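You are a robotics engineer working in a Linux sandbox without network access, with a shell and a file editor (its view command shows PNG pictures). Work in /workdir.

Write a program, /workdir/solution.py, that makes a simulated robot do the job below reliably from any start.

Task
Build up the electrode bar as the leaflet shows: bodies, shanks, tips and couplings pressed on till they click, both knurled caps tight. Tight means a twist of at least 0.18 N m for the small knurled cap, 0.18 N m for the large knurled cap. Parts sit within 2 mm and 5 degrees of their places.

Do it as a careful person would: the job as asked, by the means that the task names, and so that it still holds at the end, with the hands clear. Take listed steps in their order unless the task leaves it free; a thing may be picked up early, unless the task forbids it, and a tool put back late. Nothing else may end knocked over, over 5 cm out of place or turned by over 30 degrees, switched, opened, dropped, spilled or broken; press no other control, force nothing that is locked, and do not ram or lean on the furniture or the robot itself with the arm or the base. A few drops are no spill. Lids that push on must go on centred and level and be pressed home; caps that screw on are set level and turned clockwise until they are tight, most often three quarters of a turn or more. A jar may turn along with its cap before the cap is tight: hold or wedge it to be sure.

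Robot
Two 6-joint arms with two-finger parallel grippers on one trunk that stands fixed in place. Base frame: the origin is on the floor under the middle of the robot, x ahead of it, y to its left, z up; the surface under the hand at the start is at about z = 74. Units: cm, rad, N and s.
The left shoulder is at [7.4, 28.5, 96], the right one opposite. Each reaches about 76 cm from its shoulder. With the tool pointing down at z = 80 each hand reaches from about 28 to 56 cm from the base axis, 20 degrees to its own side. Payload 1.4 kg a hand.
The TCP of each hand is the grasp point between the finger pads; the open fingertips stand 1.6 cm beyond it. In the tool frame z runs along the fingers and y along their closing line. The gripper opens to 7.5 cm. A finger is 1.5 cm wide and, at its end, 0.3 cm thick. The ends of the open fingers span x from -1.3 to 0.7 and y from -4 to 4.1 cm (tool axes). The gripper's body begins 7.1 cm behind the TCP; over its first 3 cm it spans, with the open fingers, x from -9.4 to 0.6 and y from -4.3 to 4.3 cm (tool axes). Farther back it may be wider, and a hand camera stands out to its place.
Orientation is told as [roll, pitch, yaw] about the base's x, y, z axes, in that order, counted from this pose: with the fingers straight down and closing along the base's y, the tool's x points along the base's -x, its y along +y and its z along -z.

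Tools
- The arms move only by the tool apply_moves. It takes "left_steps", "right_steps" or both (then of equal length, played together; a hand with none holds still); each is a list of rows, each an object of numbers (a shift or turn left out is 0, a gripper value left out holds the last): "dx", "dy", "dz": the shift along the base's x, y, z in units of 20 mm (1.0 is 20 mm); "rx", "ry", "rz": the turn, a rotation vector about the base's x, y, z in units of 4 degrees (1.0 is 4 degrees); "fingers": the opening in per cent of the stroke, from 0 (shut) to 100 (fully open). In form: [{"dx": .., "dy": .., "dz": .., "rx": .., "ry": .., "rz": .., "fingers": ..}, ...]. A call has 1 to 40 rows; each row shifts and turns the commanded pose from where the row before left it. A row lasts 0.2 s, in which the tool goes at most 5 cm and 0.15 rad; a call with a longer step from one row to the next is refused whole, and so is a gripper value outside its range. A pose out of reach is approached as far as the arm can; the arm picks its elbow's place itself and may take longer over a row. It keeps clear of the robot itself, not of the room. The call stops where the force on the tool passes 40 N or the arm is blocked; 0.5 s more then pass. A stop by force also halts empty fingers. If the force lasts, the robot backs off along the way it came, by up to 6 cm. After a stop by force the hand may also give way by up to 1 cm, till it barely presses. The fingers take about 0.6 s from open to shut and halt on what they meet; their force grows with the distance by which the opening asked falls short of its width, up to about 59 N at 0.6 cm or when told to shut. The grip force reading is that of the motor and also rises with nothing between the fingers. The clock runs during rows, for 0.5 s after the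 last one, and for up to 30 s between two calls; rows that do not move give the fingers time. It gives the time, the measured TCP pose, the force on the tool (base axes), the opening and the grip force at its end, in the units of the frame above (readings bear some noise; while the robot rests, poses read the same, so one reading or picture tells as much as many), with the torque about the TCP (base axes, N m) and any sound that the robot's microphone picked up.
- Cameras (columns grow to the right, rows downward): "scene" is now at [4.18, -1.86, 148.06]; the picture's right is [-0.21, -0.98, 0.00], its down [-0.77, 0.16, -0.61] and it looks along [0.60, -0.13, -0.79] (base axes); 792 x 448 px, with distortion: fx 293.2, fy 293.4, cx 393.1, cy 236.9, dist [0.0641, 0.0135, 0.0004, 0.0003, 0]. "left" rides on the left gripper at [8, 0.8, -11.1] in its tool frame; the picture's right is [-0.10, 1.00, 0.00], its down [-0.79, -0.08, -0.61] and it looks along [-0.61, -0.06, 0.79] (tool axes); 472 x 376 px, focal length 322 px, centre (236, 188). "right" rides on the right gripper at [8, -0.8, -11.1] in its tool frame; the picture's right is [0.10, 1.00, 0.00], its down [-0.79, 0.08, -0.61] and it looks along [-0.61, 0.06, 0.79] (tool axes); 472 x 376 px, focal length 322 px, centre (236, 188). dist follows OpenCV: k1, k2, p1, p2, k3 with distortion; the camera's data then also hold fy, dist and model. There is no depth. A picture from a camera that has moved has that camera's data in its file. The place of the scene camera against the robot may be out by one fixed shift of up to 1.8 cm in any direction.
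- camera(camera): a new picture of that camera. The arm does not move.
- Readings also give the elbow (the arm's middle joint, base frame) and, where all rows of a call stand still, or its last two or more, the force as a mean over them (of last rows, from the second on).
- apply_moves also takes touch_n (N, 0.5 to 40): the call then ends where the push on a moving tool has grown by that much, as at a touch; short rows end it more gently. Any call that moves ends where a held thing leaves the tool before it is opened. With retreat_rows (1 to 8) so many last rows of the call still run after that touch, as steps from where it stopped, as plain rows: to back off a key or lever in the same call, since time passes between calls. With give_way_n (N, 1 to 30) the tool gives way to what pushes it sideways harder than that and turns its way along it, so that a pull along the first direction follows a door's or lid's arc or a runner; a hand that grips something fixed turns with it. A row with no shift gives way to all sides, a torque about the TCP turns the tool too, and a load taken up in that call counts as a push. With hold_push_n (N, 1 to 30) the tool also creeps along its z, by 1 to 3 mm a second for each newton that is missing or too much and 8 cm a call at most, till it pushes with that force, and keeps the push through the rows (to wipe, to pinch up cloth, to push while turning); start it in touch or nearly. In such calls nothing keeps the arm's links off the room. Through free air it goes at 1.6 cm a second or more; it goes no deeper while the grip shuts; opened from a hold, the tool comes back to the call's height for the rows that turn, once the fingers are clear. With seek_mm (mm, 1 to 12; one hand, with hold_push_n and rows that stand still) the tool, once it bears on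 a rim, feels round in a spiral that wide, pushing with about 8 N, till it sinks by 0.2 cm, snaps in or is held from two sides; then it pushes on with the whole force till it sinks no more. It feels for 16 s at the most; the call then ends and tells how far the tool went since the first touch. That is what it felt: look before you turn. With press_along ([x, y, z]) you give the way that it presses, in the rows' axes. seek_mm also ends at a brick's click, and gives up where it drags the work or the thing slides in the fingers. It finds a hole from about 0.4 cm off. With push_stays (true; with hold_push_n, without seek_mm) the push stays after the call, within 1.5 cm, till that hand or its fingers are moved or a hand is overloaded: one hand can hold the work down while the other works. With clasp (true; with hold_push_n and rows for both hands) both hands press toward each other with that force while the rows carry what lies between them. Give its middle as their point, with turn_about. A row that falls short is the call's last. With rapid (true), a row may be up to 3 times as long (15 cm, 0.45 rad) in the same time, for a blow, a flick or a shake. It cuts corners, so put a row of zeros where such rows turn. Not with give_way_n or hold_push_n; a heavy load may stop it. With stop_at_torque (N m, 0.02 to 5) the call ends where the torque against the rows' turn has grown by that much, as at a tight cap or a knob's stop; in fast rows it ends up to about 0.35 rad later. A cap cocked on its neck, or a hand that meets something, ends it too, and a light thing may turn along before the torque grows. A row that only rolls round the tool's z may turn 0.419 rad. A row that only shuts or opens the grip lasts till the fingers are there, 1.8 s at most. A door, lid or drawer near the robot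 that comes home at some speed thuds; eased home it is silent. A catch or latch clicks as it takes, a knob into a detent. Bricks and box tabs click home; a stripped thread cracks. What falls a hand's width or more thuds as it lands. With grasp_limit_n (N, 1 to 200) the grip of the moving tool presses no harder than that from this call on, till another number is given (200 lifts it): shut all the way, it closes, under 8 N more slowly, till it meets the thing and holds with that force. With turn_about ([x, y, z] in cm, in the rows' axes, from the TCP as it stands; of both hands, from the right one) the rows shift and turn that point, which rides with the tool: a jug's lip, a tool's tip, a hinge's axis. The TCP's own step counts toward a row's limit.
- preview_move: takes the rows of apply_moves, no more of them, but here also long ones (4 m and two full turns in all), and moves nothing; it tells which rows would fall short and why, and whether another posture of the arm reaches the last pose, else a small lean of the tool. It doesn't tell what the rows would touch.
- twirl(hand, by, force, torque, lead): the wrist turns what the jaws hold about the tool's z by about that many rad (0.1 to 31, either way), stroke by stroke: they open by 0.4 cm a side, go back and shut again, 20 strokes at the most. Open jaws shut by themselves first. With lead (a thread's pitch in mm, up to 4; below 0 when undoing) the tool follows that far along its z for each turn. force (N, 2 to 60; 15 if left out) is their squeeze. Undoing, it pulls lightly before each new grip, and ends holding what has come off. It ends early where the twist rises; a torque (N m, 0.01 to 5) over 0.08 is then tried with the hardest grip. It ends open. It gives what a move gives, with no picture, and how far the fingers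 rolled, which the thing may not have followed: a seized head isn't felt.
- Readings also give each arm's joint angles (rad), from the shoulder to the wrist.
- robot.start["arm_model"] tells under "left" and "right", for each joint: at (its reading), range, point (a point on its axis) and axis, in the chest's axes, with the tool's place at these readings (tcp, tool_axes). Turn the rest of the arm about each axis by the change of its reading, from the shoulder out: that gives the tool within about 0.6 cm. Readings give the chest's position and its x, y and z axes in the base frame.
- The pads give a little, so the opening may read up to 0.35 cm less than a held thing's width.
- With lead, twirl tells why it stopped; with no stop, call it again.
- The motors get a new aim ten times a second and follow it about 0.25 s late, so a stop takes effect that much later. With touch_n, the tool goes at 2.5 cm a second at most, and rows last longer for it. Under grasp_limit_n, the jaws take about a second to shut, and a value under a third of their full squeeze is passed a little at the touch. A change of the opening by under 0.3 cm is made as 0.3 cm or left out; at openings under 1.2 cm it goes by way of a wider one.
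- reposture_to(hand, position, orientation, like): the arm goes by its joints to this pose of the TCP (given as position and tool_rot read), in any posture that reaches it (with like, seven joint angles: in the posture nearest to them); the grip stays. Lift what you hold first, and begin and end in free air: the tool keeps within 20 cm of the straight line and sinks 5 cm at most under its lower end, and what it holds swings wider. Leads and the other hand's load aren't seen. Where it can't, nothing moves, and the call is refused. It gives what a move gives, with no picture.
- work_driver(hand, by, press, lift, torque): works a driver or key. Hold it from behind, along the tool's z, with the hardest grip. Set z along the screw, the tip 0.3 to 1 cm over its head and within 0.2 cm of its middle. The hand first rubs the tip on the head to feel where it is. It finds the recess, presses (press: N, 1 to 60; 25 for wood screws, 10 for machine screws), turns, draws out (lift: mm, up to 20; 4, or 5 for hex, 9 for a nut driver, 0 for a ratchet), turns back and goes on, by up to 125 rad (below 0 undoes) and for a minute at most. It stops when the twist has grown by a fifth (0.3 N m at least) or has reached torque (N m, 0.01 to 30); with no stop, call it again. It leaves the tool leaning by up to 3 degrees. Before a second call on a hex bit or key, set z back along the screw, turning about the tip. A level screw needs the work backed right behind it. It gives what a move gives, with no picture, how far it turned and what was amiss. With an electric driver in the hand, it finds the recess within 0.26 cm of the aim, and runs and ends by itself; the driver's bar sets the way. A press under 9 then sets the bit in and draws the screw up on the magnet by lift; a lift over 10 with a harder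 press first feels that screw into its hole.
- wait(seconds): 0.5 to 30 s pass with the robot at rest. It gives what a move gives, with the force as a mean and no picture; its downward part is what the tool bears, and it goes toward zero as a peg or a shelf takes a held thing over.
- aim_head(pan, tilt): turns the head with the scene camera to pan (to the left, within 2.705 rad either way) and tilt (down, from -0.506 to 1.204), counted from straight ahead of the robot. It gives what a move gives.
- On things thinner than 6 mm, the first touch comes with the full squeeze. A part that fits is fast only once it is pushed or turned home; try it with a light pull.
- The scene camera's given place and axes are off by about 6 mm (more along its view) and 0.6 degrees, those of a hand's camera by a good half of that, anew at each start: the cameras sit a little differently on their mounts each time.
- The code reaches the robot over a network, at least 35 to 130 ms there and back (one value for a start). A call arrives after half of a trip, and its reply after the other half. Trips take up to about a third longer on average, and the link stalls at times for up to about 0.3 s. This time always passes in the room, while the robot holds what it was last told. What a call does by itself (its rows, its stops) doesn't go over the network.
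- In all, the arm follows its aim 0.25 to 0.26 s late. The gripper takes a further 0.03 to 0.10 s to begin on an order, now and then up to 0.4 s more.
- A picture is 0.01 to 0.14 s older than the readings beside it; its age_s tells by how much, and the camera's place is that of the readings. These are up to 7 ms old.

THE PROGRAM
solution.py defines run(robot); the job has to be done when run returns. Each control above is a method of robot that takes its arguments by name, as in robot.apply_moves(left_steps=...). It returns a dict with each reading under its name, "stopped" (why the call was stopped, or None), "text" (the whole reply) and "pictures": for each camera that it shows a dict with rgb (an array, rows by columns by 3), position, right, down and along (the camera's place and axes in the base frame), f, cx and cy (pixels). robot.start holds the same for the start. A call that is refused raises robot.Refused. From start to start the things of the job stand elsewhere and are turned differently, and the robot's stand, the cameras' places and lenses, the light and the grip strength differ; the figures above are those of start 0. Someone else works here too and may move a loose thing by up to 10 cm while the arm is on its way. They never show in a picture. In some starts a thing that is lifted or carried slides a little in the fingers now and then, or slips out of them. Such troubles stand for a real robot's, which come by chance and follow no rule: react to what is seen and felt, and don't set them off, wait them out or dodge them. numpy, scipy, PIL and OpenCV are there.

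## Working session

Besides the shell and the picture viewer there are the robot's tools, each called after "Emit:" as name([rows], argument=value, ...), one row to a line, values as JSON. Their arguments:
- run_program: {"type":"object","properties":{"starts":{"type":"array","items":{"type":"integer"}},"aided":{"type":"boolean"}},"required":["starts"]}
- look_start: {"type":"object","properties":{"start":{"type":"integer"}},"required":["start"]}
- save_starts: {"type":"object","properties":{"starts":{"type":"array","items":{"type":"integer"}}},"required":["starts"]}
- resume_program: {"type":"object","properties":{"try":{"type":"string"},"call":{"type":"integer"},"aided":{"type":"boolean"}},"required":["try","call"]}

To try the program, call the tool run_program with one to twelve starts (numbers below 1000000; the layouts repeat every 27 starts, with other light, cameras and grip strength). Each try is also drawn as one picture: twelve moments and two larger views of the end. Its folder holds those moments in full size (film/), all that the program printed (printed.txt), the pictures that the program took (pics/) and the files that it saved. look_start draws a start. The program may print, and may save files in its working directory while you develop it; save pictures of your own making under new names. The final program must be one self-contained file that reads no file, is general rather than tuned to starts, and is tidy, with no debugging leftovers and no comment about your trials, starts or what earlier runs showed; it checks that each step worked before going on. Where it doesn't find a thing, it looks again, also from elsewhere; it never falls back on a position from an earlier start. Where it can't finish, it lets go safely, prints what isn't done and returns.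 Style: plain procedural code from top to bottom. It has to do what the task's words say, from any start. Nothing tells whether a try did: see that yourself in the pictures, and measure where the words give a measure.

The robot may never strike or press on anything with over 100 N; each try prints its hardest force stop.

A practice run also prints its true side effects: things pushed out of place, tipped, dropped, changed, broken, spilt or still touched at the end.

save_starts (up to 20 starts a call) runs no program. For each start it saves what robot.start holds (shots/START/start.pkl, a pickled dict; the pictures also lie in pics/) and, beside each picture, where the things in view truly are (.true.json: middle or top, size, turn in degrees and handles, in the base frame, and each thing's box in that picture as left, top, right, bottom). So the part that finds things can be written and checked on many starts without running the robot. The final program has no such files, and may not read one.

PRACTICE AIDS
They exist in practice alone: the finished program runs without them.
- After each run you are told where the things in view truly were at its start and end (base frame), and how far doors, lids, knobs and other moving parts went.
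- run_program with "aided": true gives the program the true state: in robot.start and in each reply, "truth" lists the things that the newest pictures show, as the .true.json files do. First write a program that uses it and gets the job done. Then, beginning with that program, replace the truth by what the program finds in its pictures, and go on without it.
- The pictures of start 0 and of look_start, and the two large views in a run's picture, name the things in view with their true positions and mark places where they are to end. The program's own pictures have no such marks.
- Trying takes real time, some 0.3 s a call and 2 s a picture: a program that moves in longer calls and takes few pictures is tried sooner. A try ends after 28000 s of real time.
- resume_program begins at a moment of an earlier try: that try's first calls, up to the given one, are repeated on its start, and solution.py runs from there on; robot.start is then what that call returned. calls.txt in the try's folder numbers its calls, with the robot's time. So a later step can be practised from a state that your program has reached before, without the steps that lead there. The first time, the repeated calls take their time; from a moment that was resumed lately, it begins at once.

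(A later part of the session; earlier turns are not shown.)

```bash
cd /workdir && cat src/p3*
```

```text
# ---------------------------------------------------------------------------------------------- things

def turned_shape(colour, *pieces, dip=0.0):
    """A turned part. Each piece is a convex run of (height, radius) from the end that goes in first. Lying, its top may dip."""
    angles = np.arange(20) * np.pi / 10
    ring = np.stack([np.cos(angles), np.sin(angles), 0 * angles], -1) * 1.008
    radius = max(r for piece in pieces for _, r in piece)
    length = max(z for piece in pieces for z, _ in piece)
    lying = [(about(2, yaw) @ about(1, np.pi / 2 + dip), radius - dip / 3) for yaw in np.radians(np.arange(0, 360, 15))]
    return dict(colour=colour, radius=radius, length=length, middle=np.array([0, 0, length / 2]), extent=length,
                pieces=[np.vstack([ring * r + z * UP for z, r in piece]) for piece in pieces],
                drums=np.array([(piece[0][0], piece[-1][0], max(r for _, r in piece)) for piece in pieces]),
                rests=[(np.eye(3), length / 2)] + lying)


def block_shape(colour, size, tilt, yaws):
    half = np.array(size) / 2
    corners = box_corners(-half, half)
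    height = -(corners @ about(1, tilt).T)[:, 2].min()
    return dict(colour=colour, half=half, middle=np.zeros(3), extent=max(size), pieces=[corners],
                rests=[(about(2, yaw) @ about(1, tilt), height) for yaw in np.radians(yaws)])


def drum(low, high, radius):
    return [(low, radius - 0.05), (low + 0.05, radius), (high - 0.05, radius), (high, radius - 0.05)]


def body(r):
    return turned_shape('copper', drum(0, 1.6, 0.78), drum(1.6, 3.58, r), drum(3.58, 4.36, r - 0.35))


def pin(r):
    collar, point = [(1.6, r + 0.35), (1.84, r + 0.35)], [(1.84, r), (3.5, r), (4.17, 0.35 * r)]
    return turned_shape('ceramic', drum(0, 1.6, r), collar, point, dip=0.2)


def cap(r):
    return turned_shape('copper', [(0, r), (2.55, r), (2.8, r - 0.2)])


def shank(length):
    return turned_shape('copper', drum(0, 1.6, 0.78), drum(1.6, length - 1.05, 1.07), drum(length - 1.05, length, 0.7))


def coupling(colour):
    sleeve = [(1.35, 0.9), (1.43, 0.98), (3.4, 0.98), (3.55, 0.83)]
    barb = [(3.98, 0.5), (4.03, 0.55), (4.64, 0.55), (4.74, 0.45)]
    return turned_shape(colour, drum(0, 1.35, 0.5), sleeve, drum(3.55, 3.98, 0.51), barb)


TIP = turned_shape('copper', [(0, 0.97), (1.6, 0.97), (1.85, 0.9), (2.14, 0.57), (2.28, 0.2)])
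SHAPES = {'leaflet': block_shape('white', (0.3, 42.4, 30), 0.52, np.arange(-30, 31, 3)),
          'white holder': block_shape('white', (11.2, 12, 2.6), 0, np.arange(0, 180, 6)),
          'black holder': block_shape('dark', (10.4, 17, 2.8), 0, np.arange(0, 180, 6)),
          'small body': body(1.28), 'large body': body(1.67),
          'small bush': turned_shape('yellow', drum(0, 2.8, 0.68)), 'large bush': turned_shape('yellow', drum(0, 2.8, 0.88)),
          'small pin': pin(0.295), 'large pin': pin(0.49), 'small cap': cap(1.27), 'large cap': cap(1.67),
          'long tube': turned_shape('beige', drum(0, 7.8, 0.35)), 'short tube': turned_shape('beige', drum(0, 5.8, 0.35)),
          'long shank': shank(7.56), 'short shank': shank(5.56), 'first tip': TIP, 'second tip': TIP,
          'blue coupling': coupling('blue'), 'red coupling': coupling('red')}
HOLDERS = ('white holder', 'black holder')
FURNITURE = ('leaflet', *HOLDERS)
TUBE_HOLES = {'long tube': (-2.8, -6.0), 'short tube': (-2.8, 0.0)}
TUBE_FOOT, HOLDER_TOP = 0.6, 2.8

# The leaflet's order. For each part: its hole, the height of its foot on the bar, how far above
# that it meets what it goes into or over, and how it is fastened.
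STEPS = {'small body': ('SMALL', 2.6, (1.6,), 'press'), 'large body': ('LARGE', 2.6, (1.6,), 'press'),
         'small bush': ('SMALL', 5.2, (1.8,), None), 'large bush': ('LARGE', 5.2, (1.8,), None),
         'small pin': ('SMALL', 6.4, (1.6,), None), 'large pin': ('LARGE', 6.4, (1.6,), None),
         'small cap': ('SMALL', 6.7, (3.9, 1.6), 'screw'), 'large cap': ('LARGE', 6.7, (3.9, 1.6), 'screw'),
         'long tube': ('LONG', 1.3, (2.9, 1.3), None), 'short tube': ('SHORT', 1.3, (2.9, 1.3), None),
         'long shank': ('LONG', 2.6, (6.5, 1.6), 'press'), 'short shank': ('SHORT', 2.6, (4.5, 1.6), 'press'),
         'first tip': ('LONG', 9.2, (0.98,), 'press'), 'second tip': ('SHORT', 7.2, (0.98,), 'press'),
         'blue coupling': ('IN', 2.85, (1.35,), 'press'), 'red coupling': ('OUT', 2.85, (1.35,), 'press')}

THINGS = {}     # for each thing: its shape, its pose and its state (lost, loose, held, set, stuck or mounted)


def holder_of(thing):
    return next((hand for hand, arm in ARM.items() if arm['held'] == thing['name']), None)


def middle_of(thing):
    return thing['pos'] + thing['rot'] @ thing['middle']


def placed(thing, middle, rot, sunk=0.0):
    """A copy of the thing at another pose. So much of its lower end is sunk out of sight."""
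    return dict(thing, pos=middle - rot @ thing['middle'], rot=rot, sunk=sunk)


def end_for_end(thing):
    return placed(thing, middle_of(thing), thing['rot'] @ about(0, np.pi))


def pieces_of(thing):
    floor = [-np.inf, -np.inf, thing['sunk'] or -np.inf]
    return [thing['pos'] + np.maximum(piece, floor) @ thing['rot'].T for piece in thing['pieces']]


def stands(thing):
    """Whether the thing is one that stands on the bench rather than lies."""
    return not thing['name'].endswith(('body', 'tube', 'shank', 'coupling'))


def weight_of(thing):
    low, high, radius = thing['drums'].T
    return np.pi * radius ** 2 @ (high - low) * (0.065 if thing['colour'] == 'copper' else 0.02)


def seat_of(name, bar=None):
    """A copy of the part at its place on the bar."""
    hole, height, entries, _ = STEPS[name]
    pos, rot = compose(bar or WORLD['bar'], np.array([0, HOLES[hole][0], height]), np.eye(3))
    sunk = entries[0] if name.endswith(('bush', 'pin')) else max(BAR_TOP - height, 0.0)
    return dict(THINGS[name], pos=pos, rot=rot, sunk=sunk, entries=entries)


def bar_pieces():
    pos, rot = WORLD['bar']
    return [pos + box_corners((*-half, 0), (*half, top)) @ rot.T for half, top in ((BAR_HALF, BAR_TOP), (PLATE_HALF, PLATE_TOP))]


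def evidence(view, colour):
    """For each pixel, from -1 to 1: has it this colour? Colours are judged against the bench's."""
    if 'colours' not in view:
        log = np.log(view['image'] + 10)
        tones = np.stack([log[..., 0] - log[..., 1], log[..., 2] - log[..., 1], log[..., 1]], -1)
        grey = np.median(tones[arm_mask(view) > 0], axis=0)
        bench = (tones[..., 0] < grey[0] - 0.14) & (np.abs(tones[..., 1] - grey[1]) < 0.16) & (tones[..., 2] > 4.1)
        u, v, light = np.moveaxis(tones - (np.median(tones[bench], axis=0) if bench.sum() > 2000 else [-0.24, 0, 4.85]), -1, 0)
        size, hue = np.hypot(u, v), np.degrees(np.arctan2(v, u))

        def tint(low, high, least):
            return np.minimum(np.minimum(hue - low, high - hue) / 5, (size - least) / 0.12)

        neutral = (0.2 - np.hypot(np.maximum(u - 0.25, 0), v)) / 0.08
        olive = np.minimum(tint(-66, -30, 0.18), (0.7 - size) / 0.1)
        brass = np.minimum(tint(-75, -25, 0.33), 0.4)
        white = np.minimum(neutral, np.minimum((u - 0.12) / 0.06, (light + 0.2) / 0.25))
        pale = np.where(np.minimum(neutral, u - 0.12) > 0, light, -1.0).astype(np.float32)
        narrow = pale - cv2.morphologyEx(pale, cv2.MORPH_OPEN, np.ones((29, 29), np.uint8))
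        dark = np.minimum(neutral, np.minimum((2.5 * u - light - 0.65) / 0.2, (-0.12 - light) / 0.12))
        thin = cv2.morphologyEx(light.astype(np.float32), cv2.MORPH_BLACKHAT, disc(8))
        thin = np.minimum(neutral + 0.5, (thin - np.maximum(0.4 * cv2.dilate(thin, np.ones((5, 5))), 0.2)) / 0.15)
        holder = THINGS['black holder']
        dark_blocks = bar_pieces() + (pieces_of(holder) if holder['state'] != 'lost' else [])
        on_dark = grown(paint(np.zeros(u.shape, np.uint8), view, dark_blocks), 3)
        view['colours'] = dict(
            ceramic=np.where(on_dark, thin, np.maximum(thin, dark)),
            beige=np.minimum(np.minimum(neutral, (u - 0.12) / 0.06), np.minimum((narrow - 0.2) / 0.15, (light + 0.6) / 0.25)),
            copper=np.max([tint(-54, -14, 0.36), olive, np.minimum(white, np.minimum((light - 0.4) / 0.1, 0.4))], axis=0),
            yellow=tint(-90, -54, 0.36), red=np.maximum(tint(-18, 12, 0.6), brass), blue=np.maximum(tint(70, 140, 0.22), brass),
            dark=dark, white=white,
            bench=np.min([0.14 - u, 0.14 - np.abs(v), light + 1.0], axis=0) / 0.05)
    return np.clip(view['colours'][colour], -1, 1).astype(np.float32)


def block_boxes():
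    """The bar and the holders: each one's pose, and its lowest and highest corner."""
    holders = [(box['pos'], box['rot'], -box['half'], box['half']) for box in map(THINGS.get, HOLDERS) if box['state'] != 'lost']
    return [(*WORLD['bar'], np.r_[-BAR_HALF, 0], np.r_[BAR_HALF, BAR_TOP]), *holders]


def behind_blocks(points, eye):
    """Which points the bar or a holder hides."""
    hidden = [hidden_by_box((points - pos) @ rot, (eye - pos) @ rot, low, high) for pos, rot, low, high in block_boxes()]
    return np.any(hidden, axis=0)


def ground_under(point):
    """The height of the bench, or of the block that stands there."""
    tops = [(high - low)[2] for pos, rot, low, high in block_boxes() if np.all(np.abs((point - pos) @ rot)[:2] < high[:2])]
    return TABLE + max(tops, default=0.0)


def clutter(view, thing):
    """The pixels where the thing can't be told from what else is known, and those where parts or blocks may hide it."""
    alike, parts, blocks = arm_mask(view), *np.zeros((2, *view['image'].shape[:2]), np.uint8)
    bar, plate = bar_pieces()
    paint(alike if thing['colour'] == 'copper' else blocks, view, [bar])
    if thing['colour'] == 'dark':
        alike |= paint(np.zeros_like(blocks), view, [plate]) & ~blocks
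    colours = [thing['colour'], 'white'] if thing['colour'] in ('dark', 'beige') else [thing['colour']]
    for known in THINGS.values():
        if known['name'] != thing['name'] and known['state'] != 'lost':
            same = known['colour'] in colours or known['name'] == 'leaflet'
            paint(alike if same else blocks if known['name'] in HOLDERS else parts, view, pieces_of(known))
    return grown(alike, 2), grown(parts, 1), grown(blocks, 1)


def outline(view, thing):
    """Points along the thing's outline in a picture, their pixels and their outward normals."""
    hulls = []
    for piece in pieces_of(thing):
        corners = piece[cv2.convexHull(project(view, piece).astype(np.float32), returnPoints=False).ravel()]
        pixels = project(view, corners)
        sides = np.roll(pixels, -1, 0) - pixels
        hulls.append((corners, pixels, unit(sides[:, ::-1] * [1, -1]), np.r_[0, np.cumsum(np.linalg.norm(sides, axis=1))]))
    spacing = max(2.0, sum(hull[3][-1] for hull in hulls) / 200)
    found = []
    for corners, _, normals, run in hulls:
        where = np.interp(np.arange(spacing / 2, run[-1], spacing), run, np.arange(len(run)))
        side = where.astype(int)
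        points = corners[side] + (where % 1)[:, None] * (np.roll(corners, -1, 0) - corners)[side]
        pixels = project(view, points)
        beyond = pixels + 1.2 * normals[side]
        free = np.all([((beyond[:, None] - hull[1]) * hull[2]).sum(2).max(1) > 0 for hull in hulls], axis=0)
        found.append((points[free], pixels[free], normals[side][free]))
    return [np.concatenate(column) for column in zip(*found)]


def refine(thing, view, prior, reaches=(0.6, 0.4, 0.25, 0.15, 0.15), mask=None):
    """Moves a copy of the thing till its outline fits. It gets the share of edges that agree, and that was in view."""
    thing, start = dict(thing, fit=0.0, seen=0.0), thing
    if not in_picture(view, middle_of(thing), thing['extent'] / 2):
        return thing
    image = 20 * evidence(view, thing['colour'])[..., None]
    if mask is None:
        alike, parts, blocks = clutter(view, thing)
        low = thing['colour'] not in ('ceramic', 'beige') and middle_of(thing)[2] < TABLE + HOLDER_TOP
        mask = alike | parts | blocks if low else alike | parts
    grain = max(0.08, thing['extent'] / 60)
    for reach in reaches:
        middle = middle_of(thing)
        points, pixels, normals = outline(view, thing)
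        seen = unmasked(mask, pixels) & ('half' in thing or ~behind_blocks(points, view['pos']))
        if seen.sum() < 8:
            return dict(start, fit=0.0, seen=0.0)
        scale = max(1.0, grain * view['f'] / np.linalg.norm(middle - view['pos']))
        shifts, strengths = find_edges(image, pixels[seen], normals[seen], round(scale * reach / 0.08), -np.ones((seen.sum(), 1)))
        slopes = edge_slopes(view, points[seen], normals[seen], middle) / scale
        step, information, fit = robust_step(slopes, shifts / scale, strengths, reach / 0.08, prior, change_of(start, thing))
        thing = dict(changed(thing, step), fit=fit, seen=seen.mean(), information=information)
    return thing


def sharpen(thing, view, prior, start, mask):
    """Fits a thing that is nearly right to the picture's plain edges, which are finer than those of its colour."""
    for reach in (4, 3, 2, 2):
        points, pixels, normals = outline(view, thing)
        seen = unmasked(mask, pixels) & ~behind_blocks(points, view['pos'])
        if seen.sum() < 8:
            return dict(thing, fit=0.0, seen=0.0)
        shifts, strengths = find_edges(view['image'], pixels[seen], normals[seen], reach, np.zeros((seen.sum(), 3)))
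        slopes = edge_slopes(view, points[seen], normals[seen], middle_of(thing))
        step, _, fit = robust_step(slopes, shifts, strengths, reach, prior, change_of(start, thing))
        thing = dict(changed(thing, step), fit=fit, seen=seen.mean())
    return thing


def change_of(thing, moved):
    return difference((middle_of(thing), thing['rot']), (middle_of(moved), moved['rot']))


def changed(thing, step):
    return placed(thing, middle_of(thing) + step[:3], turn(step[3:]) @ thing['rot'], thing['sunk'])


def in_picture(view, point, radius=0.0):
    depth = (point - view['pos']) @ view['rot'][:, 2]
    return depth > 5 and (np.abs(project(view, point) - view['centre']) < view['centre'] + radius * view['f'] / depth).all()


def resting_prior(thing, height, aside=2.0):
    """How freely a thing at rest may differ from its guessed pose, given how well its height and its place are known."""
    tilt = 0.005 if thing['rot'][2, 2] > 0.8 and not thing['sunk'] else height / 4
    return spread(aside, aside, height, tilt, tilt, 0.15 * aside)


def weighed(view, thing):
    """The evidence for the thing, without what else is known."""
    alike, parts, blocks = clutter(view, thing)
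    image = evidence(view, thing['colour'])
    return np.where(parts | blocks, np.maximum(image, 0), image) * (alike == 0)


def in_reach(points, distance):
    return (points[..., 0] > 22) & (np.hypot(points[..., 0] - 6, np.abs(points[..., 1]) - 30) < distance)


def seeds(view, image, thing, fallen):
    """The places on the bench where patches of the picture could be the thing. If it has fallen, it may be on a block."""
    patches = cv2.morphologyEx((image > 0.45).astype(np.uint8), cv2.MORPH_CLOSE, np.ones((3, 3), np.uint8))
    _, labels, stats, _ = cv2.connectedComponentsWithStats(patches)
    depth = cv2.blur(patches.astype(np.float32), (2 * int(thing['extent']) + 3,) * 2)
    grounds = [TABLE] + [TABLE + (high - low)[2] for *_, low, high in block_boxes() if fallen]
    for label, ground in product(np.flatnonzero(stats[:, 4] > 12)[1:], grounds):
        rows, columns = np.nonzero(labels == label)
        weights = depth[rows, columns] ** 4
        place = at_height(view, np.array([columns @ weights, rows @ weights]) / weights.sum(), ground + thing['rests'][-1][1])
        area = stats[label, 4] * (np.linalg.norm(place - view['pos']) / view['f']) ** 2
        possible = in_reach(place, 90 if 'half' in thing else 74) and ground in (TABLE, ground_under(place))
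        if possible and 0.03 < area / thing['extent'] ** 2 < 8:
            yield place, ground


def best_rests(thing, seed, ground, views, images):
    """The thing in those unlike resting poses near a seed in which it covers most evidence. That area is their merit."""
    cell = max(0.2, thing['extent'] / 30)
    shift, half = 14, int(0.65 * thing['extent'] / cell) + 6
    grid = np.stack(np.meshgrid(*[np.arange(-half - shift, half + shift + 1) * cell] * 2, [0.0]), -1)[:, :, 0] + seed
    maps = []
    for view, image in zip(views, images):
        if in_picture(view, seed):
            pixels = project(view, grid)
            maps.append((view, sample(image, pixels) * unmasked(np.zeros(image.shape), pixels)))
    maps = sorted(maps, key=lambda pair: -np.abs(pair[1][half:-half, half:-half]).sum())[:3]
    options = [dict(thing, merit=0.0, fit=None)]
    for rot, height in thing['rests'] if maps else ():
        usual = (rot[2, 2] > 0.8) == stands(thing) and 'tube' not in thing['name']
        if not (usual or thing['upset']):
            continue
        guess, score = placed(thing, np.r_[seed[:2], ground + height], rot), 0
        for view, flat in maps:
            stencil, down = np.zeros((8 * half + 4,) * 2, np.uint8), view['pos'][2] - seed[2]
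            for piece in pieces_of(guess):
                cast = view['pos'] + (piece - view['pos']) * down / np.maximum(view['pos'][2] - piece[:, 2:], 1) - seed
                corners = np.rint(32 * (cast[:, :2] / cell + half) + 12).astype(np.int32)
                cv2.fillConvexPoly(stencil, cv2.convexHull(corners), 255, shift=3)
            stencil = cv2.resize(stencil, None, fx=0.25, fy=0.25, interpolation=cv2.INTER_AREA).astype(np.float32) / 255
            cover = cv2.matchTemplate(flat, stencil, cv2.TM_CCORR)
            cover = 0.9 * cv2.dilate(cover, np.ones((3, 3))) + 0.1 * cover
            score = score + cover * cell ** 2 * down / np.linalg.norm(view['pos'] - seed) / len(maps)
        score *= 1 if usual else 0.7
        row, column = np.unravel_index(np.argmax(score), score.shape)
        pos = guess['pos'] + cell * np.array([column - shift, row - shift, 0])
        options.append(dict(guess, merit=score[row, column], fit=None, pos=pos))
    best = []
    for option in sorted(options, key=lambda option: -option['merit']):
        alike = [np.linalg.norm(middle_of(option) - middle_of(other)) < 1.5
                 and abs(option['rot'][:, 2] @ other['rot'][:, 2]) > 0.8 for other in best]
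        if not best or option['merit'] > 0.7 * best[0]['merit'] and not any(alike):
            best.append(option)
    return best[:4]


def facing(thing, view):
    """From 1 where the camera looks straight at a part's top, to -1 where it looks at its foot."""
    return unit(view['pos'] - middle_of(thing)) @ thing['rot'][:, 2]


def wrong_end(thing, view):
    """Whether a picture shows a fallen cap's mouth, which is deep red inside, where its top should be, or the reverse."""
    if not (thing['upset'] and 'cap' in thing['name'] and abs(facing(thing, view)) > 0.65):
        return False
    top = facing(thing, view) > 0
    ring = carried(thing['pos'], thing['rot'], 0.55 * thing['pieces'][0][:20] + top * thing['length'] * UP)
    red, green, _ = np.log(sample(view['image'], project(view, ring)[None])[0] + 10).T
    return np.median(red - green) > 0.68 if top else np.median(red - green) < 0.55


def fuse(thing, views, height):
    """Fits a thing at rest in each picture, and weighs the results."""
    matrix, vector, fits = resting_prior(thing, height), np.zeros(6), [(0.0, 1e-3)]
    for view in views:
        found = refine(thing, view, resting_prior(thing, min(height, 0.15)))
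        fits.append((found['fit'] * (1 - 0.5 * wrong_end(found, view)), found['seen']))
        if found['fit'] > 0.45 and found['seen'] > 0.3:
            ray = np.r_[middle_of(found) - view['pos'], 0, 0, 0]
            noise = np.diag([(0.006 * np.linalg.norm(ray)) ** 2] * 3 + [0.01 ** 2] * 3) + np.outer(ray, ray) * 0.06 ** 2
            weight = np.linalg.inv(np.linalg.inv(found['information'] + spread(9, 9, 9, 2, 2, 2)) + noise)
            matrix, vector = matrix + weight, vector + weight @ change_of(thing, found)
    fit, seen = np.transpose(fits)
    return dict(changed(thing, np.linalg.solve(matrix, vector)), fit=fit @ seen ** 2 / (seen @ seen), seen=seen.max())


def near_blocks(points):
    """Whether any of these points is over or beside the bar's plate or a holder."""
    areas = [(*WORLD['bar'], PLATE_HALF)] + [(box['pos'], box['rot'], box['half'][:2]) for box in map(THINGS.get, HOLDERS)]
    return any((np.abs(((points - pos) @ rot)[..., :2]) < half + 0.8).all(-1).any() for pos, rot, half in areas)


def settle(thing, views):
    """Refines a thing that was just found. It may stand or lie on a block, and lie either way round."""
    along = thing['pos'] + np.outer(np.linspace(0, 2, 5), thing['rot'] @ thing['middle'])
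    guesses, height = [thing], 0.05
    if 'drums' in thing and not thing['sunk'] and near_blocks(along):
        foot = np.vstack(pieces_of(thing))[:, 2].min() - TABLE
        guesses += [dict(thing, pos=thing['pos'] + (level - foot) * UP) for level in (0, PLATE_TOP) if abs(level - foot) > 0.2]
        height = 0.3
    found = dict(max((fuse(guess, views, height) for guess in guesses), key=lambda guess: guess['fit']), lead=1.0)
    has_ends = thing['colour'] in ('copper', 'ceramic', 'red', 'blue')
    if has_ends and abs(thing['rot'][2, 2]) < 0.5 or thing['upset'] and 'cap' in thing['name']:
        back = fuse(end_for_end(found), views, height)
        found = dict(back if back['fit'] > found['fit'] else found, lead=abs(back['fit'] - found['fit']))
    return found


def in_holder(tubes):
    """The tubes in their holes of the black holder, which may stand either way round."""
    holder = THINGS['black holder']
    for tube, way in product(tubes, (1, -1) if holder['state'] != 'lost' else ()):
        foot = np.r_[holder['pos'][:2] + way * holder['rot'][:2, :2] @ TUBE_HOLES[tube['name']], TABLE + TUBE_FOOT]
        yield dict(tube, pos=foot, rot=np.eye(3), sunk=HOLDER_TOP - TUBE_FOOT, merit=50.0, fit=None)


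def upright(pins, views, images):
    """The pins at the places where most pictures show a thin, dark upright."""
    votes = weights = 0
    for view, image in zip(views, images):
        image = cv2.dilate(image, np.ones((3, 3)))
        for level in np.arange(0.9, 4.2, 0.6):
            places = bench_grid(TABLE + level, 0.3)
            vote = laid_out(view, image, places) * (np.linalg.norm(places - view['pos'], axis=-1) < 50)
            votes, weights = votes + vote, weights + np.abs(vote)
    votes = cv2.blur(votes / (weights + 6), (2, 2)) * in_reach(places, 74)
    ring = cv2.circle(np.zeros((11, 11), np.uint8), (5, 5), 5, 1)
    votes -= 0.7 * cv2.dilate(votes, ring)
    for _ in range(6):
        best = np.unravel_index(np.argmax(votes), votes.shape)
        for thing, foot in product(pins, (0, PLATE_TOP) if near_blocks(places[best]) else (0,)):
            yield dict(thing, pos=np.r_[places[best][:2], TABLE + foot], rot=np.eye(3), sunk=0.0, merit=5 * votes[best], fit=None)
        votes[np.linalg.norm(places - places[best], axis=-1) < 2] = -1


def search(names, views):
    """Looks for lost things in these pictures, the plainest first."""
    for colour in dict.fromkeys(THINGS[name]['colour'] for name in names):
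        guesses = {}
        while lost := [THINGS[name] for name in names if THINGS[name]['state'] == 'lost' and THINGS[name]['colour'] == colour]:
            images = [weighed(view, lost[0]) for view in views]
            fallen = any(thing['upset'] for thing in lost)
            for guess in in_holder(lost) if colour == 'beige' else upright(lost, views, images) if colour == 'ceramic' else ():
                guesses.setdefault((guess['name'], 0, *guess['pos']), guess)
            for place, ground in [seed for view, image in zip(views, images) for seed in seeds(view, image, lost[0], fallen)]:
                for thing in lost:
                    if all(np.linalg.norm(place - key[2:]) > 1.8 for key in guesses if key[0] == thing['name']):
                        for rank, guess in enumerate(best_rests(thing, place, ground, views, images)):
                            guesses[(thing['name'], rank, *place)] = guess
            while guesses:
                key = max(guesses, key=lambda key: guesses[key]['merit'])
                found = guesses[key]
                if found['merit'] <= 0.2 or found['fit'] is not None:
                    break
                found = settle(found, views)
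                misses = sum(np.linalg.norm(place - middle_of(found)) < 2.5 for place in found['misses'])
                merit = found['merit'] * found['fit'] ** 2 * 0.4 ** misses
                guesses[key] = dict(found, merit=merit * (found['fit'] > 0.5 and found['seen'] > 0.4))
            if not guesses or found['merit'] <= 0.2:
                break
            THINGS[found['name']].update(found, state='loose', examined=False)
            guesses = {key: guess for key, guess in guesses.items() if key[0] != found['name']
                       and np.linalg.norm(middle_of(guess) - middle_of(found)) > (guess['extent'] + found['extent']) / 2 + 1}
```

```bash
cd /workdir && cat src/p7*
```

```text
# ---------------------------------------------------------------------------------------------- handling

def raised(station, height):
    return station[0] + height * UP, station[1]


def track(thing):
    """Sets a held part's pose from its hand's."""
    thing['pos'], thing['rot'] = compose(pose(holder_of(thing)), *thing['grasp'])
    return thing


def tool_for(thing, grasp, near):
    """The tool pose that holds the part by this grasp, turned round its axis as little as can be from a given one."""
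    axis = (near[1] @ grasp[1])[:, 2]
    tilt = np.cross(axis, thing['rot'][:, 2])
    rot = turn(unit(tilt) * angle_between(axis, thing['rot'][:, 2])) @ near[1]
    return thing['pos'] - rot @ grasp[0], rot


def between_fingers(tool, thing):
    """The part's pose in the tool frame, once the fingers have centred it. Taken askew, it is likely to stay so."""
    pos, rot = relative(tool, thing['pos'], thing['rot'])
    if askew((pos, rot)):
        return pos, rot
    return pos * [1, 0, 1], about(1, np.arctan2(rot[0, 2], rot[2, 2]))


def slipped_out(thing):
    return ARM[holder_of(thing)]['gap'] < 2 * thing['drums'][:, 2].min() - 0.35


def measure_held(thing, view, least=0.0):
    """Finds how a part sits in the fingers, from the picture of the hand that holds it. A shift under the least is none."""
    if slipped_out(thing):
        raise Trouble(f"the {thing['name']} has slipped out")
    tool = view['tools'][view['name']]
    track(thing)
    mask = clutter(view, thing)[0]
    if thing['colour'] != 'ceramic':
        mask &= ~arm_mask(view, 4) | grown(mask & ~arm_mask(view, 4), 6)
    both = np.kron(np.eye(2), tool[1])
    prior = both @ spread(0.25, 0.08, 0.25, 0.01, 0.05, 0.01) @ both.T

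    def fitted(start):
        guesses = [start, refine(start, view, prior, (0.4, 0.25, 0.15), mask)]
        return max((sharpen(guess, view, prior, start, 0 * mask) for guess in guesses), key=lambda guess: guess['fit'])

    found = fitted(thing)
    usual = found['fit']  #D
    if found['fit'] < 0.72 and thing['colour'] == 'copper':
        pads = tool[0] + 0.7 * tool[1][:, 2]
        for angle, slip in product((0, 0.25, -0.25, 0.5, -0.5, 0.75, -0.75), (0, 0.6, -0.6)):
            swing = turn(angle * tool[1][:, 1])
            foot = pads + swing @ (thing['pos'] + slip * thing['rot'][:, 2] - pads)
            other = fitted(dict(thing, pos=foot, rot=swing @ thing['rot']))
            if other['fit'] > max(found['fit'] + 0.16, 0.72) and (angle == 0 or abs(facing(other, view)) < 0.97):
                found = dict(other, fit=other['fit'] - 0.16)
    print('  held %.2f' % usual, fmt(change_of(thing, found)[:3] @ tool[1]), '%.1fdeg' % np.degrees(change_of(thing, found)[3:] @ tool[1][:, 1]), off_truth(found), snap(view, found), 'ANEW %.2f' % found['fit'] if found['fit'] != usual else '')  #D
    if found['fit'] > 0.7 and wrong_end(found, view):
        found = end_for_end(found)
    if found['fit'] > 0.5 and np.linalg.norm(found['pos'] - thing['pos']) >= least:
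        thing['grasp'] = relative(tool, found['pos'], found['rot'])
        if angle_between(found['rot'][:, 2], thing['rot'][:, 2]) > 0.2:
            raise Trouble(f"the {thing['name']} sits another way in the fingers")


def ahead_of_fingers(thing, view):
    """A loose part as the picture of a hand just over it shows it. The hand may be higher or lower than it is thought to be."""
    prior, options = resting_prior(thing, 0.2, 0.3), []
    for lift in (0.0, -0.5, 0.5):
        guess = dict(thing, pos=thing['pos'] + lift * UP)
        rough = refine(guess, view, prior)
        found = dict(sharpen(rough, view, prior, guess, arm_mask(view)), rough=rough['fit'])
        astray = np.sum(change_of(thing, found)[:3] ** 2 * [1, 1, 2])
        options.append(dict(found, merit=found['rough'] + found['fit'] - 0.35 * astray))
    return max(options, key=lambda option: option['merit'])


def over_seat(thing, view, bar):
    """The part as it best fits a picture at each height at which it may stand over its seat. Till it is pressed, it may lean."""
    seat, mask, prior = seat_of(thing['name'], bar), arm_mask(view), spread(0.08, 0.08, 0.08, 0.02, 0.02, 0.1)
    leans = [np.eye(3)] + [turn(0.085 * about(2, yaw)[0]) for yaw in ALL_ROUND[::4] if thing['name'].endswith(('body', 'shank'))]
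    best = []
    for lift in np.arange(-0.3, seat['entries'][0] + 0.3, 0.3):
        sunk = max(seat['sunk'] - lift, 0.0) * (seat['sunk'] > 0)
        guesses = [dict(seat, pos=seat['pos'] + lift * UP, rot=lean @ seat['rot'], sunk=sunk, lift=lift) for lean in leans]
        found = [refine(guess, view, prior, (0.25, 0.15, 0.15), mask) if thing['colour'] == 'yellow'
                 else sharpen(guess, view, prior, guess, mask) for guess in guesses]
        best.append(max(found, key=lambda guess: guess['fit'] - 40 * (1 - guess['rot'][2, 2])))
    print('  over', fmt([guess['fit'] for guess in best[:8]]), '%.2f' % best[1]['seen'], fmt(change_of(seat, best[1])[:3]), off_truth(thing), snap(view, best[1]))  #D
    return best, np.array([guess['fit'] * (guess['seen'] > 0.3) for guess in best])


def take(thing, hold):
    """Shuts a hand on a part, after a last look at it from between the fingers."""
    hand, arm = hold['hand'], ARM[hold['hand']]
    if np.isinf(hold['cost']):
        raise Trouble(f"no hand gets at the {thing['name']}")
    park(OTHER[hand])
    map_bench()
    travel(hand, *backed(*hold['tool'], BACK_OFF), hold['gap'])
    reach(hand, *backed(*hold['tool'], BACK_OFF), 0.3)
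    view = photograph(hand)
    if thing['state'] == 'loose':
        found = ahead_of_fingers(thing, view)
        print('  take %.2f %.2f' % (found['rough'], found['fit']), fmt(change_of(thing, found)[:3]), off_truth(found), snap(view, found))  #D
        hidden = behind_blocks(skin_of(thing), view['pos']).mean() > 0.5
        found, there = (thing, True) if hidden else (found, found['rough'] > 0.4 and found['merit'] > 1.0)
    else:
        bar = local_bar(view)
        found = dict(thing)
        found['pos'], found['rot'] = compose(bar, *relative(WORLD['bar'], thing['pos'], thing['rot']))
        there = thing['state'] != 'set' or over_seat(thing, view, bar)[1][:5].max() > 0.5
    if not there:
        thing['examined'] = False
        raise Trouble(f"the {thing['name']} isn't between the fingers")
    tool = tool_for(found, hold['grasp']['pose'], hold['tool'])
    rough, width = np.isnan(hold['grasp']['slant']), hold['grasp']['width']
    on_bench = rough and hand_room(*hold['tool'], width)[1] < 0.15
    reach(hand, *backed(*tool, 1.5), 0.2, step=1.0)
    reach(hand, *raised(tool, 0.4 * on_bench), 0.16, step=0.4, height=0.7)
    if on_bench:
        show(hand, 'over', tool)  #D
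        must(bear_down(hand, tool, 2.0))
        show(hand, 'down', tool)  #D
    grasp = between_fingers(pose(hand), found)
    must(stay(hand, 1, 0.0, grasp_limit_n=20 if askew(grasp) else 200))
    show(hand, 'shut %.2f' % width, tool)  #D
    if not (2 * thing['drums'][:, 2].min() if rough else width) - 0.3 < arm['gap'] < width + 0.3 + rough:
        thing.update(examined=False, upset=True, state='lost' if arm['gap'] < 0.3 else thing['state'])
        back_away(hand, max(hold['gap'], arm['gap'] + 0.9))
        raise Trouble(f"the fingers didn't close on the {thing['name']}")
    thing['grasp'] = grasp
    arm.update(held=thing['name'], bearing=grasp[0] + grasp[1] @ thing['middle'])


def loosen(hand, gap, push=0.0):
    """Eases off to a light push and opens the fingers."""
    arm = ARM[hand]
    arm.update(weight=0.0, trim=np.zeros(6))
    eased = command_for(hand, arm['q'], -push)
    play(hand, straight(arm['command'], eased, 1.0) + [eased])
    stay(hand, 1, gap)


def back_away(hand, gap, push=0.0):
    """Lets go and draws the fingers back."""
    ARM[hand]['held'] = None
    loosen(hand, gap, push)
    move(hand, *backed(*pose(hand), BACK_OFF), step=1.0)


def pick(thing, hold):
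    hand = hold['hand']
    take(thing, hold)
    height = lift_of(thing)
    thing.update(state='held', sunk=0.0)
    ARM[hand]['weight'] = weight_of(thing)
    must(move(hand, *raised(pose(hand), height), step=0.8, pause=2))
    measure_held(thing, photograph(hand))


def slide(thing, hold):
    """Pushes a lying part along the bench with the shut fingers."""
    hand, (pos, rot) = hold['hand'], hold['tool']
    park(OTHER[hand])
    map_bench()
    travel(hand, *backed(pos, rot, BACK_OFF), 0.0)
    reach(hand, pos, rot, 0.2, step=0.5, height=1.0)
    show(hand, 'behind', (pos, rot))  #D
    thing.update(pos=thing['pos'] + hold['shift'] - 1.5 * unit(hold['shift']), examined=False)
    must(move(hand, pos + hold['shift'], rot, step=0.3, pause=2))
    show(hand, 'slid', (pos + hold['shift'], rot))  #D
    must(move(hand, *backed(pos + hold['shift'] - unit(hold['shift']), rot, 1.0), step=0.5))
    must(move(hand, *backed(*pose(hand), BACK_OFF), step=1.0))


def set_down(thing, hold, place):
    """Puts a held part on the bench, to be taken anew."""
    hand = hold['hand']
    travel(hand, *raised(hold['tool'], 2))
    reach(hand, *raised(hold['tool'], 2), 0.3)
    measure_held(thing, photograph(hand))
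    tool = tool_for(place, thing['grasp'], hold['tool'])
    reach(hand, *raised(tool, 0.7), 0.2, step=0.8)
    must(move(hand, *raised(tool, -0.5), step=0.3, pause=1))
    show(hand, 'down', tool)  #D
    middle = middle_of(track(thing))
    thing.update(placed(thing, np.r_[middle[:2], middle_of(place)[2]], place['rot']), state='loose', examined=False)
    thing['upset'] |= askew(thing['grasp']) or stands(thing)
    back_away(hand, hold['gap'])


def put_aside(thing):
    """Puts a held part on a free place, if its hand gets to one."""
    map_bench()
    places, costs = free_places(thing)
    table = holds(holder_of(thing), places, [present_grasp(thing)], 2)
    costs = costs + table['cost'][:, 0].min(1)
    if np.isfinite(costs.min()):
        set_down(thing, hold_in(table, costs.argmin(), 0), places[costs.argmin()])
        thing['upset'] = True


def local_bar(view):
    """The bar's pose as a hand's picture shows it. Near this posture it cancels what the arm's model misses."""
    mask = arm_mask(view, 4)
    for thing in THINGS.values():
        if thing['state'] != 'lost' and thing['name'] != 'leaflet':
            mask |= grown(paint(np.zeros_like(mask), view, pieces_of(track(thing) if holder_of(thing) else thing)), 4)
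    camera = sight_bar(view, mask)
    if camera is None:
        print('  no sighting')  #D
        return WORLD['bar']
    calibrate()
    place_view(view)
    pos, rot = compose((view['pos'], view['rot']), *inverted(camera['pos'], camera['rot']))
    lengthwise = (pos - WORLD['bar'][0]) @ rot[:, 1]
    trust = 1 / (1 + (camera['doubt'] / 0.4) ** 2 + (lengthwise / 0.4) ** 4)
    return pos - (1 - trust) * lengthwise * rot[:, 1], rot


CAP_PITCH, CAP_TURNS, TIGHT = 0.15, 2.4, 0.3
OFFSETS = np.stack(np.meshgrid(*[np.linspace(-0.8, 0.8, 41)] * 2, [0.0]), -1)[:, :, 0]


def bear_down(hand, station, force, farthest=np.inf):
    """Pushes straight down with about this force, at a pose in which the hand is stopped. The command may go so far past it."""
    path = straight(ARM[hand]['command'], command_for(hand, readings_for(hand, *station), -force), 0.7)
    path = path[:1] + [command for command in path[1:] if np.linalg.norm(command[0] - station[0]) < farthest]
    return play(hand, path + path[-1:] * 4)


def snug(thing):
    return thing['name'].endswith(('tip', 'coupling'))


def peck(thing, hold, seat, entry):
    """Lowers a held part from just over a rim, a snug one with a push. Gives where it lands, and how high over its seat."""
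    hand = hold['hand']
    tool = tool_for(seat, thing['grasp'], hold['tool'])
    reach(hand, *raised(tool, entry + 0.55), 0.09, thing['grasp'][0], 0.3)
    before = track(thing)['pos'] - seat['pos']  #D
    must(move(hand, *raised(tool, max(entry - 1.0, -0.3)), step=0.2, pause=1))
    landing = track(thing)['pos']
    for force in (6, 11) if snug(thing) else ():
        must(bear_down(hand, pose(hand), force, 8.5))
    print('  peck', entry, fmt((seat['pos'] - seat_of(thing['name'])['pos'])[:2]), 'from', fmt(before), 'to', fmt(track(thing)['pos'] - seat['pos']), 'F', fmt(ARM[hand]['force']))  #D
    return landing, track(thing)['pos'][2] - seat['pos'][2]


def draw_up(thing, seat, entry):
    """Lifts a held part straight off a rim, and looks whether it has shifted in the fingers."""
    hand = holder_of(thing)
    ARM[hand]['trim'] = np.zeros(6)
    must(move(hand, *raised(pose(hand), max(entry + 0.6 - (track(thing)['pos'] - seat['pos'])[2], 0.4)), step=0.4, pause=1))
    measure_held(thing, photograph(hand), 0.13)


def feel_for(thing, hold, seat, entry):
    """Tries a held part on a rim till it goes in, each time where the opening is now most likely. Gives the seat as found."""
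    ahead = unit(np.cross(hold['tool'][1][:, 1], UP))
    limit = entry - 0.45
    if snug(thing):
        limit = peck(thing, hold, dict(seat, pos=seat['pos'] + 0.6 * np.cross(UP, ahead)), entry)[1] - 0.28
        draw_up(thing, seat, entry)
    belief = (1 + ((OFFSETS ** 2).sum(-1) - 0.4 * (OFFSETS @ ahead) ** 2) / 0.25 ** 2) ** -2.5
    for _ in range(30):
        likely = np.unravel_index(cv2.GaussianBlur(belief, (0, 0), 2.5).argmax(), belief.shape)
        aim = dict(seat, pos=seat['pos'] + OFFSETS[likely])
        landing, height = peck(thing, hold, aim, entry)
        if height < limit or clicks_owed() < 0:
            return aim
        for miss, share in ((landing, 0.8), (aim['pos'], 0.4)):
            belief *= 1 - share * np.exp(-((seat['pos'] + OFFSETS - miss)[..., :2] ** 2).sum(-1) / 0.16 ** 2)
        draw_up(thing, seat, entry)
    thing['misfits'] += 1
    draw_up(thing, seat, seat['entries'][0] + 0.7)
    raise Trouble(f"the {thing['name']} doesn't go in")


def insert(thing, hold):
    """Lowers a held part into or onto its place. It is let go there unless it can be pressed home in this hold."""
    hand = hold['hand']
    _, _, entries, fastening = STEPS[thing['name']]
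    travel(hand, *raised(hold['tool'], entries[0] + 1.3))
    reach(hand, *raised(hold['tool'], entries[0] + 1.3), 0.3)
    view = photograph(hand)
    seat = seat_of(thing['name'], local_bar(view))
    print('  seat', fmt(seat['pos'] - seat_of(thing['name'])['pos']), fmt(np.degrees(seat['rot'][:2, 2])))  #D
    measure_held(thing, view)
    for entry in entries:
        seat = feel_for(thing, hold, seat, entry)
    if not snug(thing) and 'tube' not in thing['name']:
        must(move(hand, *raised(tool_for(seat, thing['grasp'], hold['tool']), -0.5), step=0.4, pause=1))
    print('  in', fmt(track(thing)['pos'] - seat['pos']), 'F', fmt(ARM[hand]['force']))  #D
    thing.update(seat_of(thing['name']), state='set', closing=pose(hand)[1][:, 1])
    if fastening != 'press' or lever(*pose(hand)) > 8:
        back_away(hand, hold['gap'])
        photograph(hand)  #D
        print('  left', off_truth(thing))  #D


def check(thing, in_doubt='set'):
    """Looks whether a part that was let go is right down in its place. If it stands higher, it is to be taken again."""
    hand, views, fits = WORLD['aim'][0], [], []
    map_bench()
    for _ in range(4):
        views.append(look(hand, np.vstack(pieces_of(thing))[::7] + 0.5 * UP, 17, views) if views else photograph(hand))
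        found, fit = over_seat(thing, views[-1], local_bar(views[-1]))
        fits.append(fit)
        lifts = np.array([guess['lift'] for guess in found]) - 0.3 * snug(thing)
        lead = np.sum(fits, 0)[lifts < 0.4].max() - np.sum(fits, 0)[lifts > 0.8].max()
        if np.max(fits, 0)[lifts < 0.4].max() > 0.72 and lead > 0.08:
            return
    if np.max(fits) < 0.68:
        thing.update(state='lost', upset=True)
    elif lead < -0.3:
        thing.update(found[np.sum(fits, 0).argmax()], state='stuck')
    else:
        thing['state'] = in_doubt
    if thing['state'] != 'set':
        raise Trouble(f"the {thing['name']} isn't down in its place")


def retrieve(thing):
    """Looks for a lost part: first in its place, if it was last near that."""
    seat = seat_of(thing['name'])
    if np.linalg.norm((thing['pos'] - seat['pos'])[:2]) < 2:
        thing.update(seat, state='set')
        with suppress(Trouble):
            check(thing, 'lost')
    if thing['state'] == 'lost':
        find_again(thing)


def clicks_owed():
    return sum(THINGS[name]['state'] == 'mounted' and step[3] == 'press' for name, step in STEPS.items()) - WORLD['clicks']


def push_home(thing):
    """Pushes a part straight down, harder and harder, till no click is missing. After a mishap a click may be another part's."""
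    if not holder_of(thing):
        take(thing, pressing_hold(thing))
    hand = holder_of(thing)
    station = pose(hand)
    r0 = station[0]; print('  lever %.1f reach %.1f' % (lever(*station), np.linalg.norm(station[0][:2] - [6, 30 * SIDE[hand]])))  #D
    for force in (10, 15, 19, 23, 27, 30, 33, 36):
        if clicks_owed() < 0 and (force > 23 or not (thing['presses'] or WORLD['popped'])):
            break
        reply = bear_down(hand, station, force)
        print('  press', force, fmt(ARM[hand]['force']), fmt(reply[hand + '_moment']), 'moved', fmt(pose(hand)[0] - r0))  #D
        if reply['stopped'] or np.linalg.norm(ARM[hand]['force']) > 35:
            break
    ARM[hand]['q'] = readings_for(hand, *station)
    back_away(hand, 2 * grip_drum(thing)[2] + 1.2, 2.0)
    photograph(hand)  #D
    print('  left', off_truth(thing))  #D


def press(thing):
    """Presses a part on till it clicks, and others again if one has popped loose. At a second failure it is taken off."""
    if holder_of(thing) or clicks_owed() >= 0 or WORLD['popped']:
        push_home(thing)
    tops = {step[0]: THINGS[name] for name, step in STEPS.items() if THINGS[name]['state'] == 'mounted' and step[3]}
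    tops.pop(STEPS[thing['name']][0], None)
    for top in sorted(tops.values(), key=lambda top: np.linalg.norm(top['pos'] - thing['pos'])):
        if WORLD['popped'] and clicks_owed() >= 0 and thing['presses']:
            push_home(top)
    if clicks_owed() >= 0:
        thing['presses'] += 1
        if thing['presses'] % 2 == 0:
            thing['state'] = 'stuck'
        raise Trouble(f"the {thing['name']} didn't click")
    WORLD.update(popped=False, clicks=WORLD['clicks'] + clicks_owed() + 1)


def advance(thing):
    """Does the next thing that a part needs."""
    if thing['state'] == 'lost':
        retrieve(thing)
    elif thing['state'] == 'set':
        for step in {'press': [press], 'screw': [check, screw], None: [check]}[STEPS[thing['name']][3]]:
            step(thing)
        thing['state'] = 'mounted'
    elif thing['state'] == 'loose' and not thing['examined']:
        examine(thing)
    else:
        leg = plan(thing, seat_of(thing['name']), holder_of(thing))
        print('  plan', described(leg))  #D
        if np.isinf(leg['cost']):
            raise Trouble(f"there is no way to bring the {thing['name']} to its place")
        if 'shift' in leg['pick']:
            slide(thing, leg['pick'])
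        elif thing['state'] != 'held':
            pick(thing, leg['pick'])
        elif leg['place'] is None:
            insert(thing, leg['drop'])
        else:
            set_down(thing, leg['drop'], leg['place'])


def recover(thing):
    """After a step that failed: finds out whether a held part is still there, and gets the hand clear.

    A part that twice didn't go in is put down, to be looked at and taken anew.
    """
    hand = holder_of(thing)
    if hand and slipped_out(thing):
        track(thing).update(state='lost', upset=True)
        ARM[hand].update(held=None, weight=0.0)
    elif hand and thing['state'] == 'held':
        move(hand, *raised(pose(hand), 1.5), step=0.8, pause=2)
        measure_held(thing, photograph(hand))
        if thing['misfits'] > 1:
            thing['misfits'] = 0
            put_aside(thing)
    for hand, arm in ARM.items():
        if arm['held'] and THINGS[arm['held']]['state'] != 'held':
            back_away(hand, arm['gap'] + 1.2)
    if thing['state'] == 'set' and STEPS[thing['name']][3] == 'press':
        check(thing)


def mount(thing):
    """Sees a part through to its place. What goes wrong is tried again in another way, but not for ever."""
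    step, troubles = advance, []
    for _ in range(70):
        try:
            if thing['state'] == 'set': save(thing['name'] + ' set')  #D
            step(thing)
            step = advance
        except Trouble as trouble:
            print('  TROUBLE', trouble, WORLD['robot'].n)  #D
            WORLD['failed'].append(WORLD['aim'])
            step, troubles = recover, troubles + [trouble]
        if thing['state'] == 'mounted':
            return
        if len(troubles) > 8:
            raise troubles[-1]
    raise Trouble(f"the {thing['name']} doesn't get to its place")


def screw(thing):
    """Turns a cap clockwise, stroke by stroke. Where the twist rises, it goes on by small steps till the cap is tight.

    A cap that binds too soon sits cocked. It is undone, to be set on anew.
    """
    hold, stroke = turning_hold(thing)
    print('  turning', hold['hand'], np.degrees(hold['grasp']['slant']), hold['grasp']['level'], hold['cost'], np.degrees(stroke))  #D
    take(thing, hold)
    hand, arm = hold['hand'], ARM[hold['hand']]
    pos, rot = pose(hand)
    axis = pos + rot @ arm['bearing']
    angles = np.arange(0, stroke, 0.05)
    twist = 0.0
    for _ in range(int(5 * 2 * np.pi / stroke)):
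        arc = [(axis + spin @ (pos - axis), spin @ rot) for spin in about(2, -angles)]
        arm['weight'] = -4.0
        commands = [command_for(hand, readings_for(hand, *station)) for station in arc]
        play(hand, commands[:1])
        if play(hand, commands[::2] + commands[-1:], stop_at_torque=TIGHT)['stopped']:
            done = int(-turn_vector(pose(hand)[1] @ rot.T)[2] / 0.05)
            for command in commands[done + 1:done + 11]:
                twist = max(twist, play(hand, [command] * 3)[hand + '_moment'][2])
                print('    twist', twist, fmt(arm['force']))  #D
                if twist > 1.4 * TIGHT:
                    break
        turned = -turn_vector(pose(hand)[1] @ rot.T)[2]
        thing['turned'] += turned
        print('  stroke %.0f %.0f' % (np.degrees(turned), np.degrees(thing['turned'])), fmt(arm['force']), '%.2f' % (pose(hand)[0] - pos)[2])  #D
        if twist > 1.15 * TIGHT:
            break
        loosen(hand, hold['gap'])
        follow(hand, arc[int(turned / 0.05)::-3])
        pos = pos - CAP_PITCH * turned / (2 * np.pi) * UP
        reach(hand, pos, rot, 0.15)
        must(stay(hand, 1, 0.0))
    if twist > TIGHT and thing['turned'] < CAP_TURNS * 2 * np.pi:
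        for _ in range(int(thing['turned'] / stroke) + 2):
            loosen(hand, hold['gap'])
            must(follow(hand, arc[::2], pause=1))
            must(stay(hand, 1, 0.0))
            must(follow(hand, arc[::-2]))
            arc = [raised(station, CAP_PITCH * stroke / (2 * np.pi)) for station in arc]
        thing.update(state='stuck', turned=0.0)
    back_away(hand, hold['gap'])
    photograph(hand)  #D
    print('  left', off_truth(thing))  #D
    if twist < TIGHT or thing['state'] == 'stuck':
        raise Trouble(f"the {thing['name']} doesn't get tight")


# ---------------------------------------------------------------------------------------------- the job

def clear_away(hand):
    """Puts what a hand still holds on the bench, and takes the hand out of the way."""
    thing = THINGS.get(ARM[hand]['held'])
    map_bench()
    if thing and thing['state'] == 'held' and not slipped_out(thing):
        put_aside(thing)
        if holder_of(thing):
            move(hand, *raised(pose(hand), TABLE - skin_of(track(thing))[:, 2].min()), step=0.4, touch_n=5)
    if ARM[hand]['held']:
        back_away(hand, ARM[hand]['gap'] + 1.2)
    park(hand)


def run(robot):
    wake(robot)
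    try:
        survey()
        report(); save('survey')  #D
        for name in STEPS:
            print('==', name, 't', robot.t)  #D
            mount(THINGS[name])
            save(name)  #D
    except (Trouble, robot.Refused) as trouble:
        print('Stopped:', trouble)
    for hand in ARM if 'heights' in WORLD else ():
        try:
            clear_away(hand)
        except (Trouble, robot.Refused) as trouble:
            print(f"The {hand} hand isn't parked:", trouble)
    undone = [name for name in STEPS if THINGS[name]['state'] != 'mounted']
    print('Not done: ' + ', '.join(undone) if undone else 'The electrode bar is built.')
    final()  #D
```

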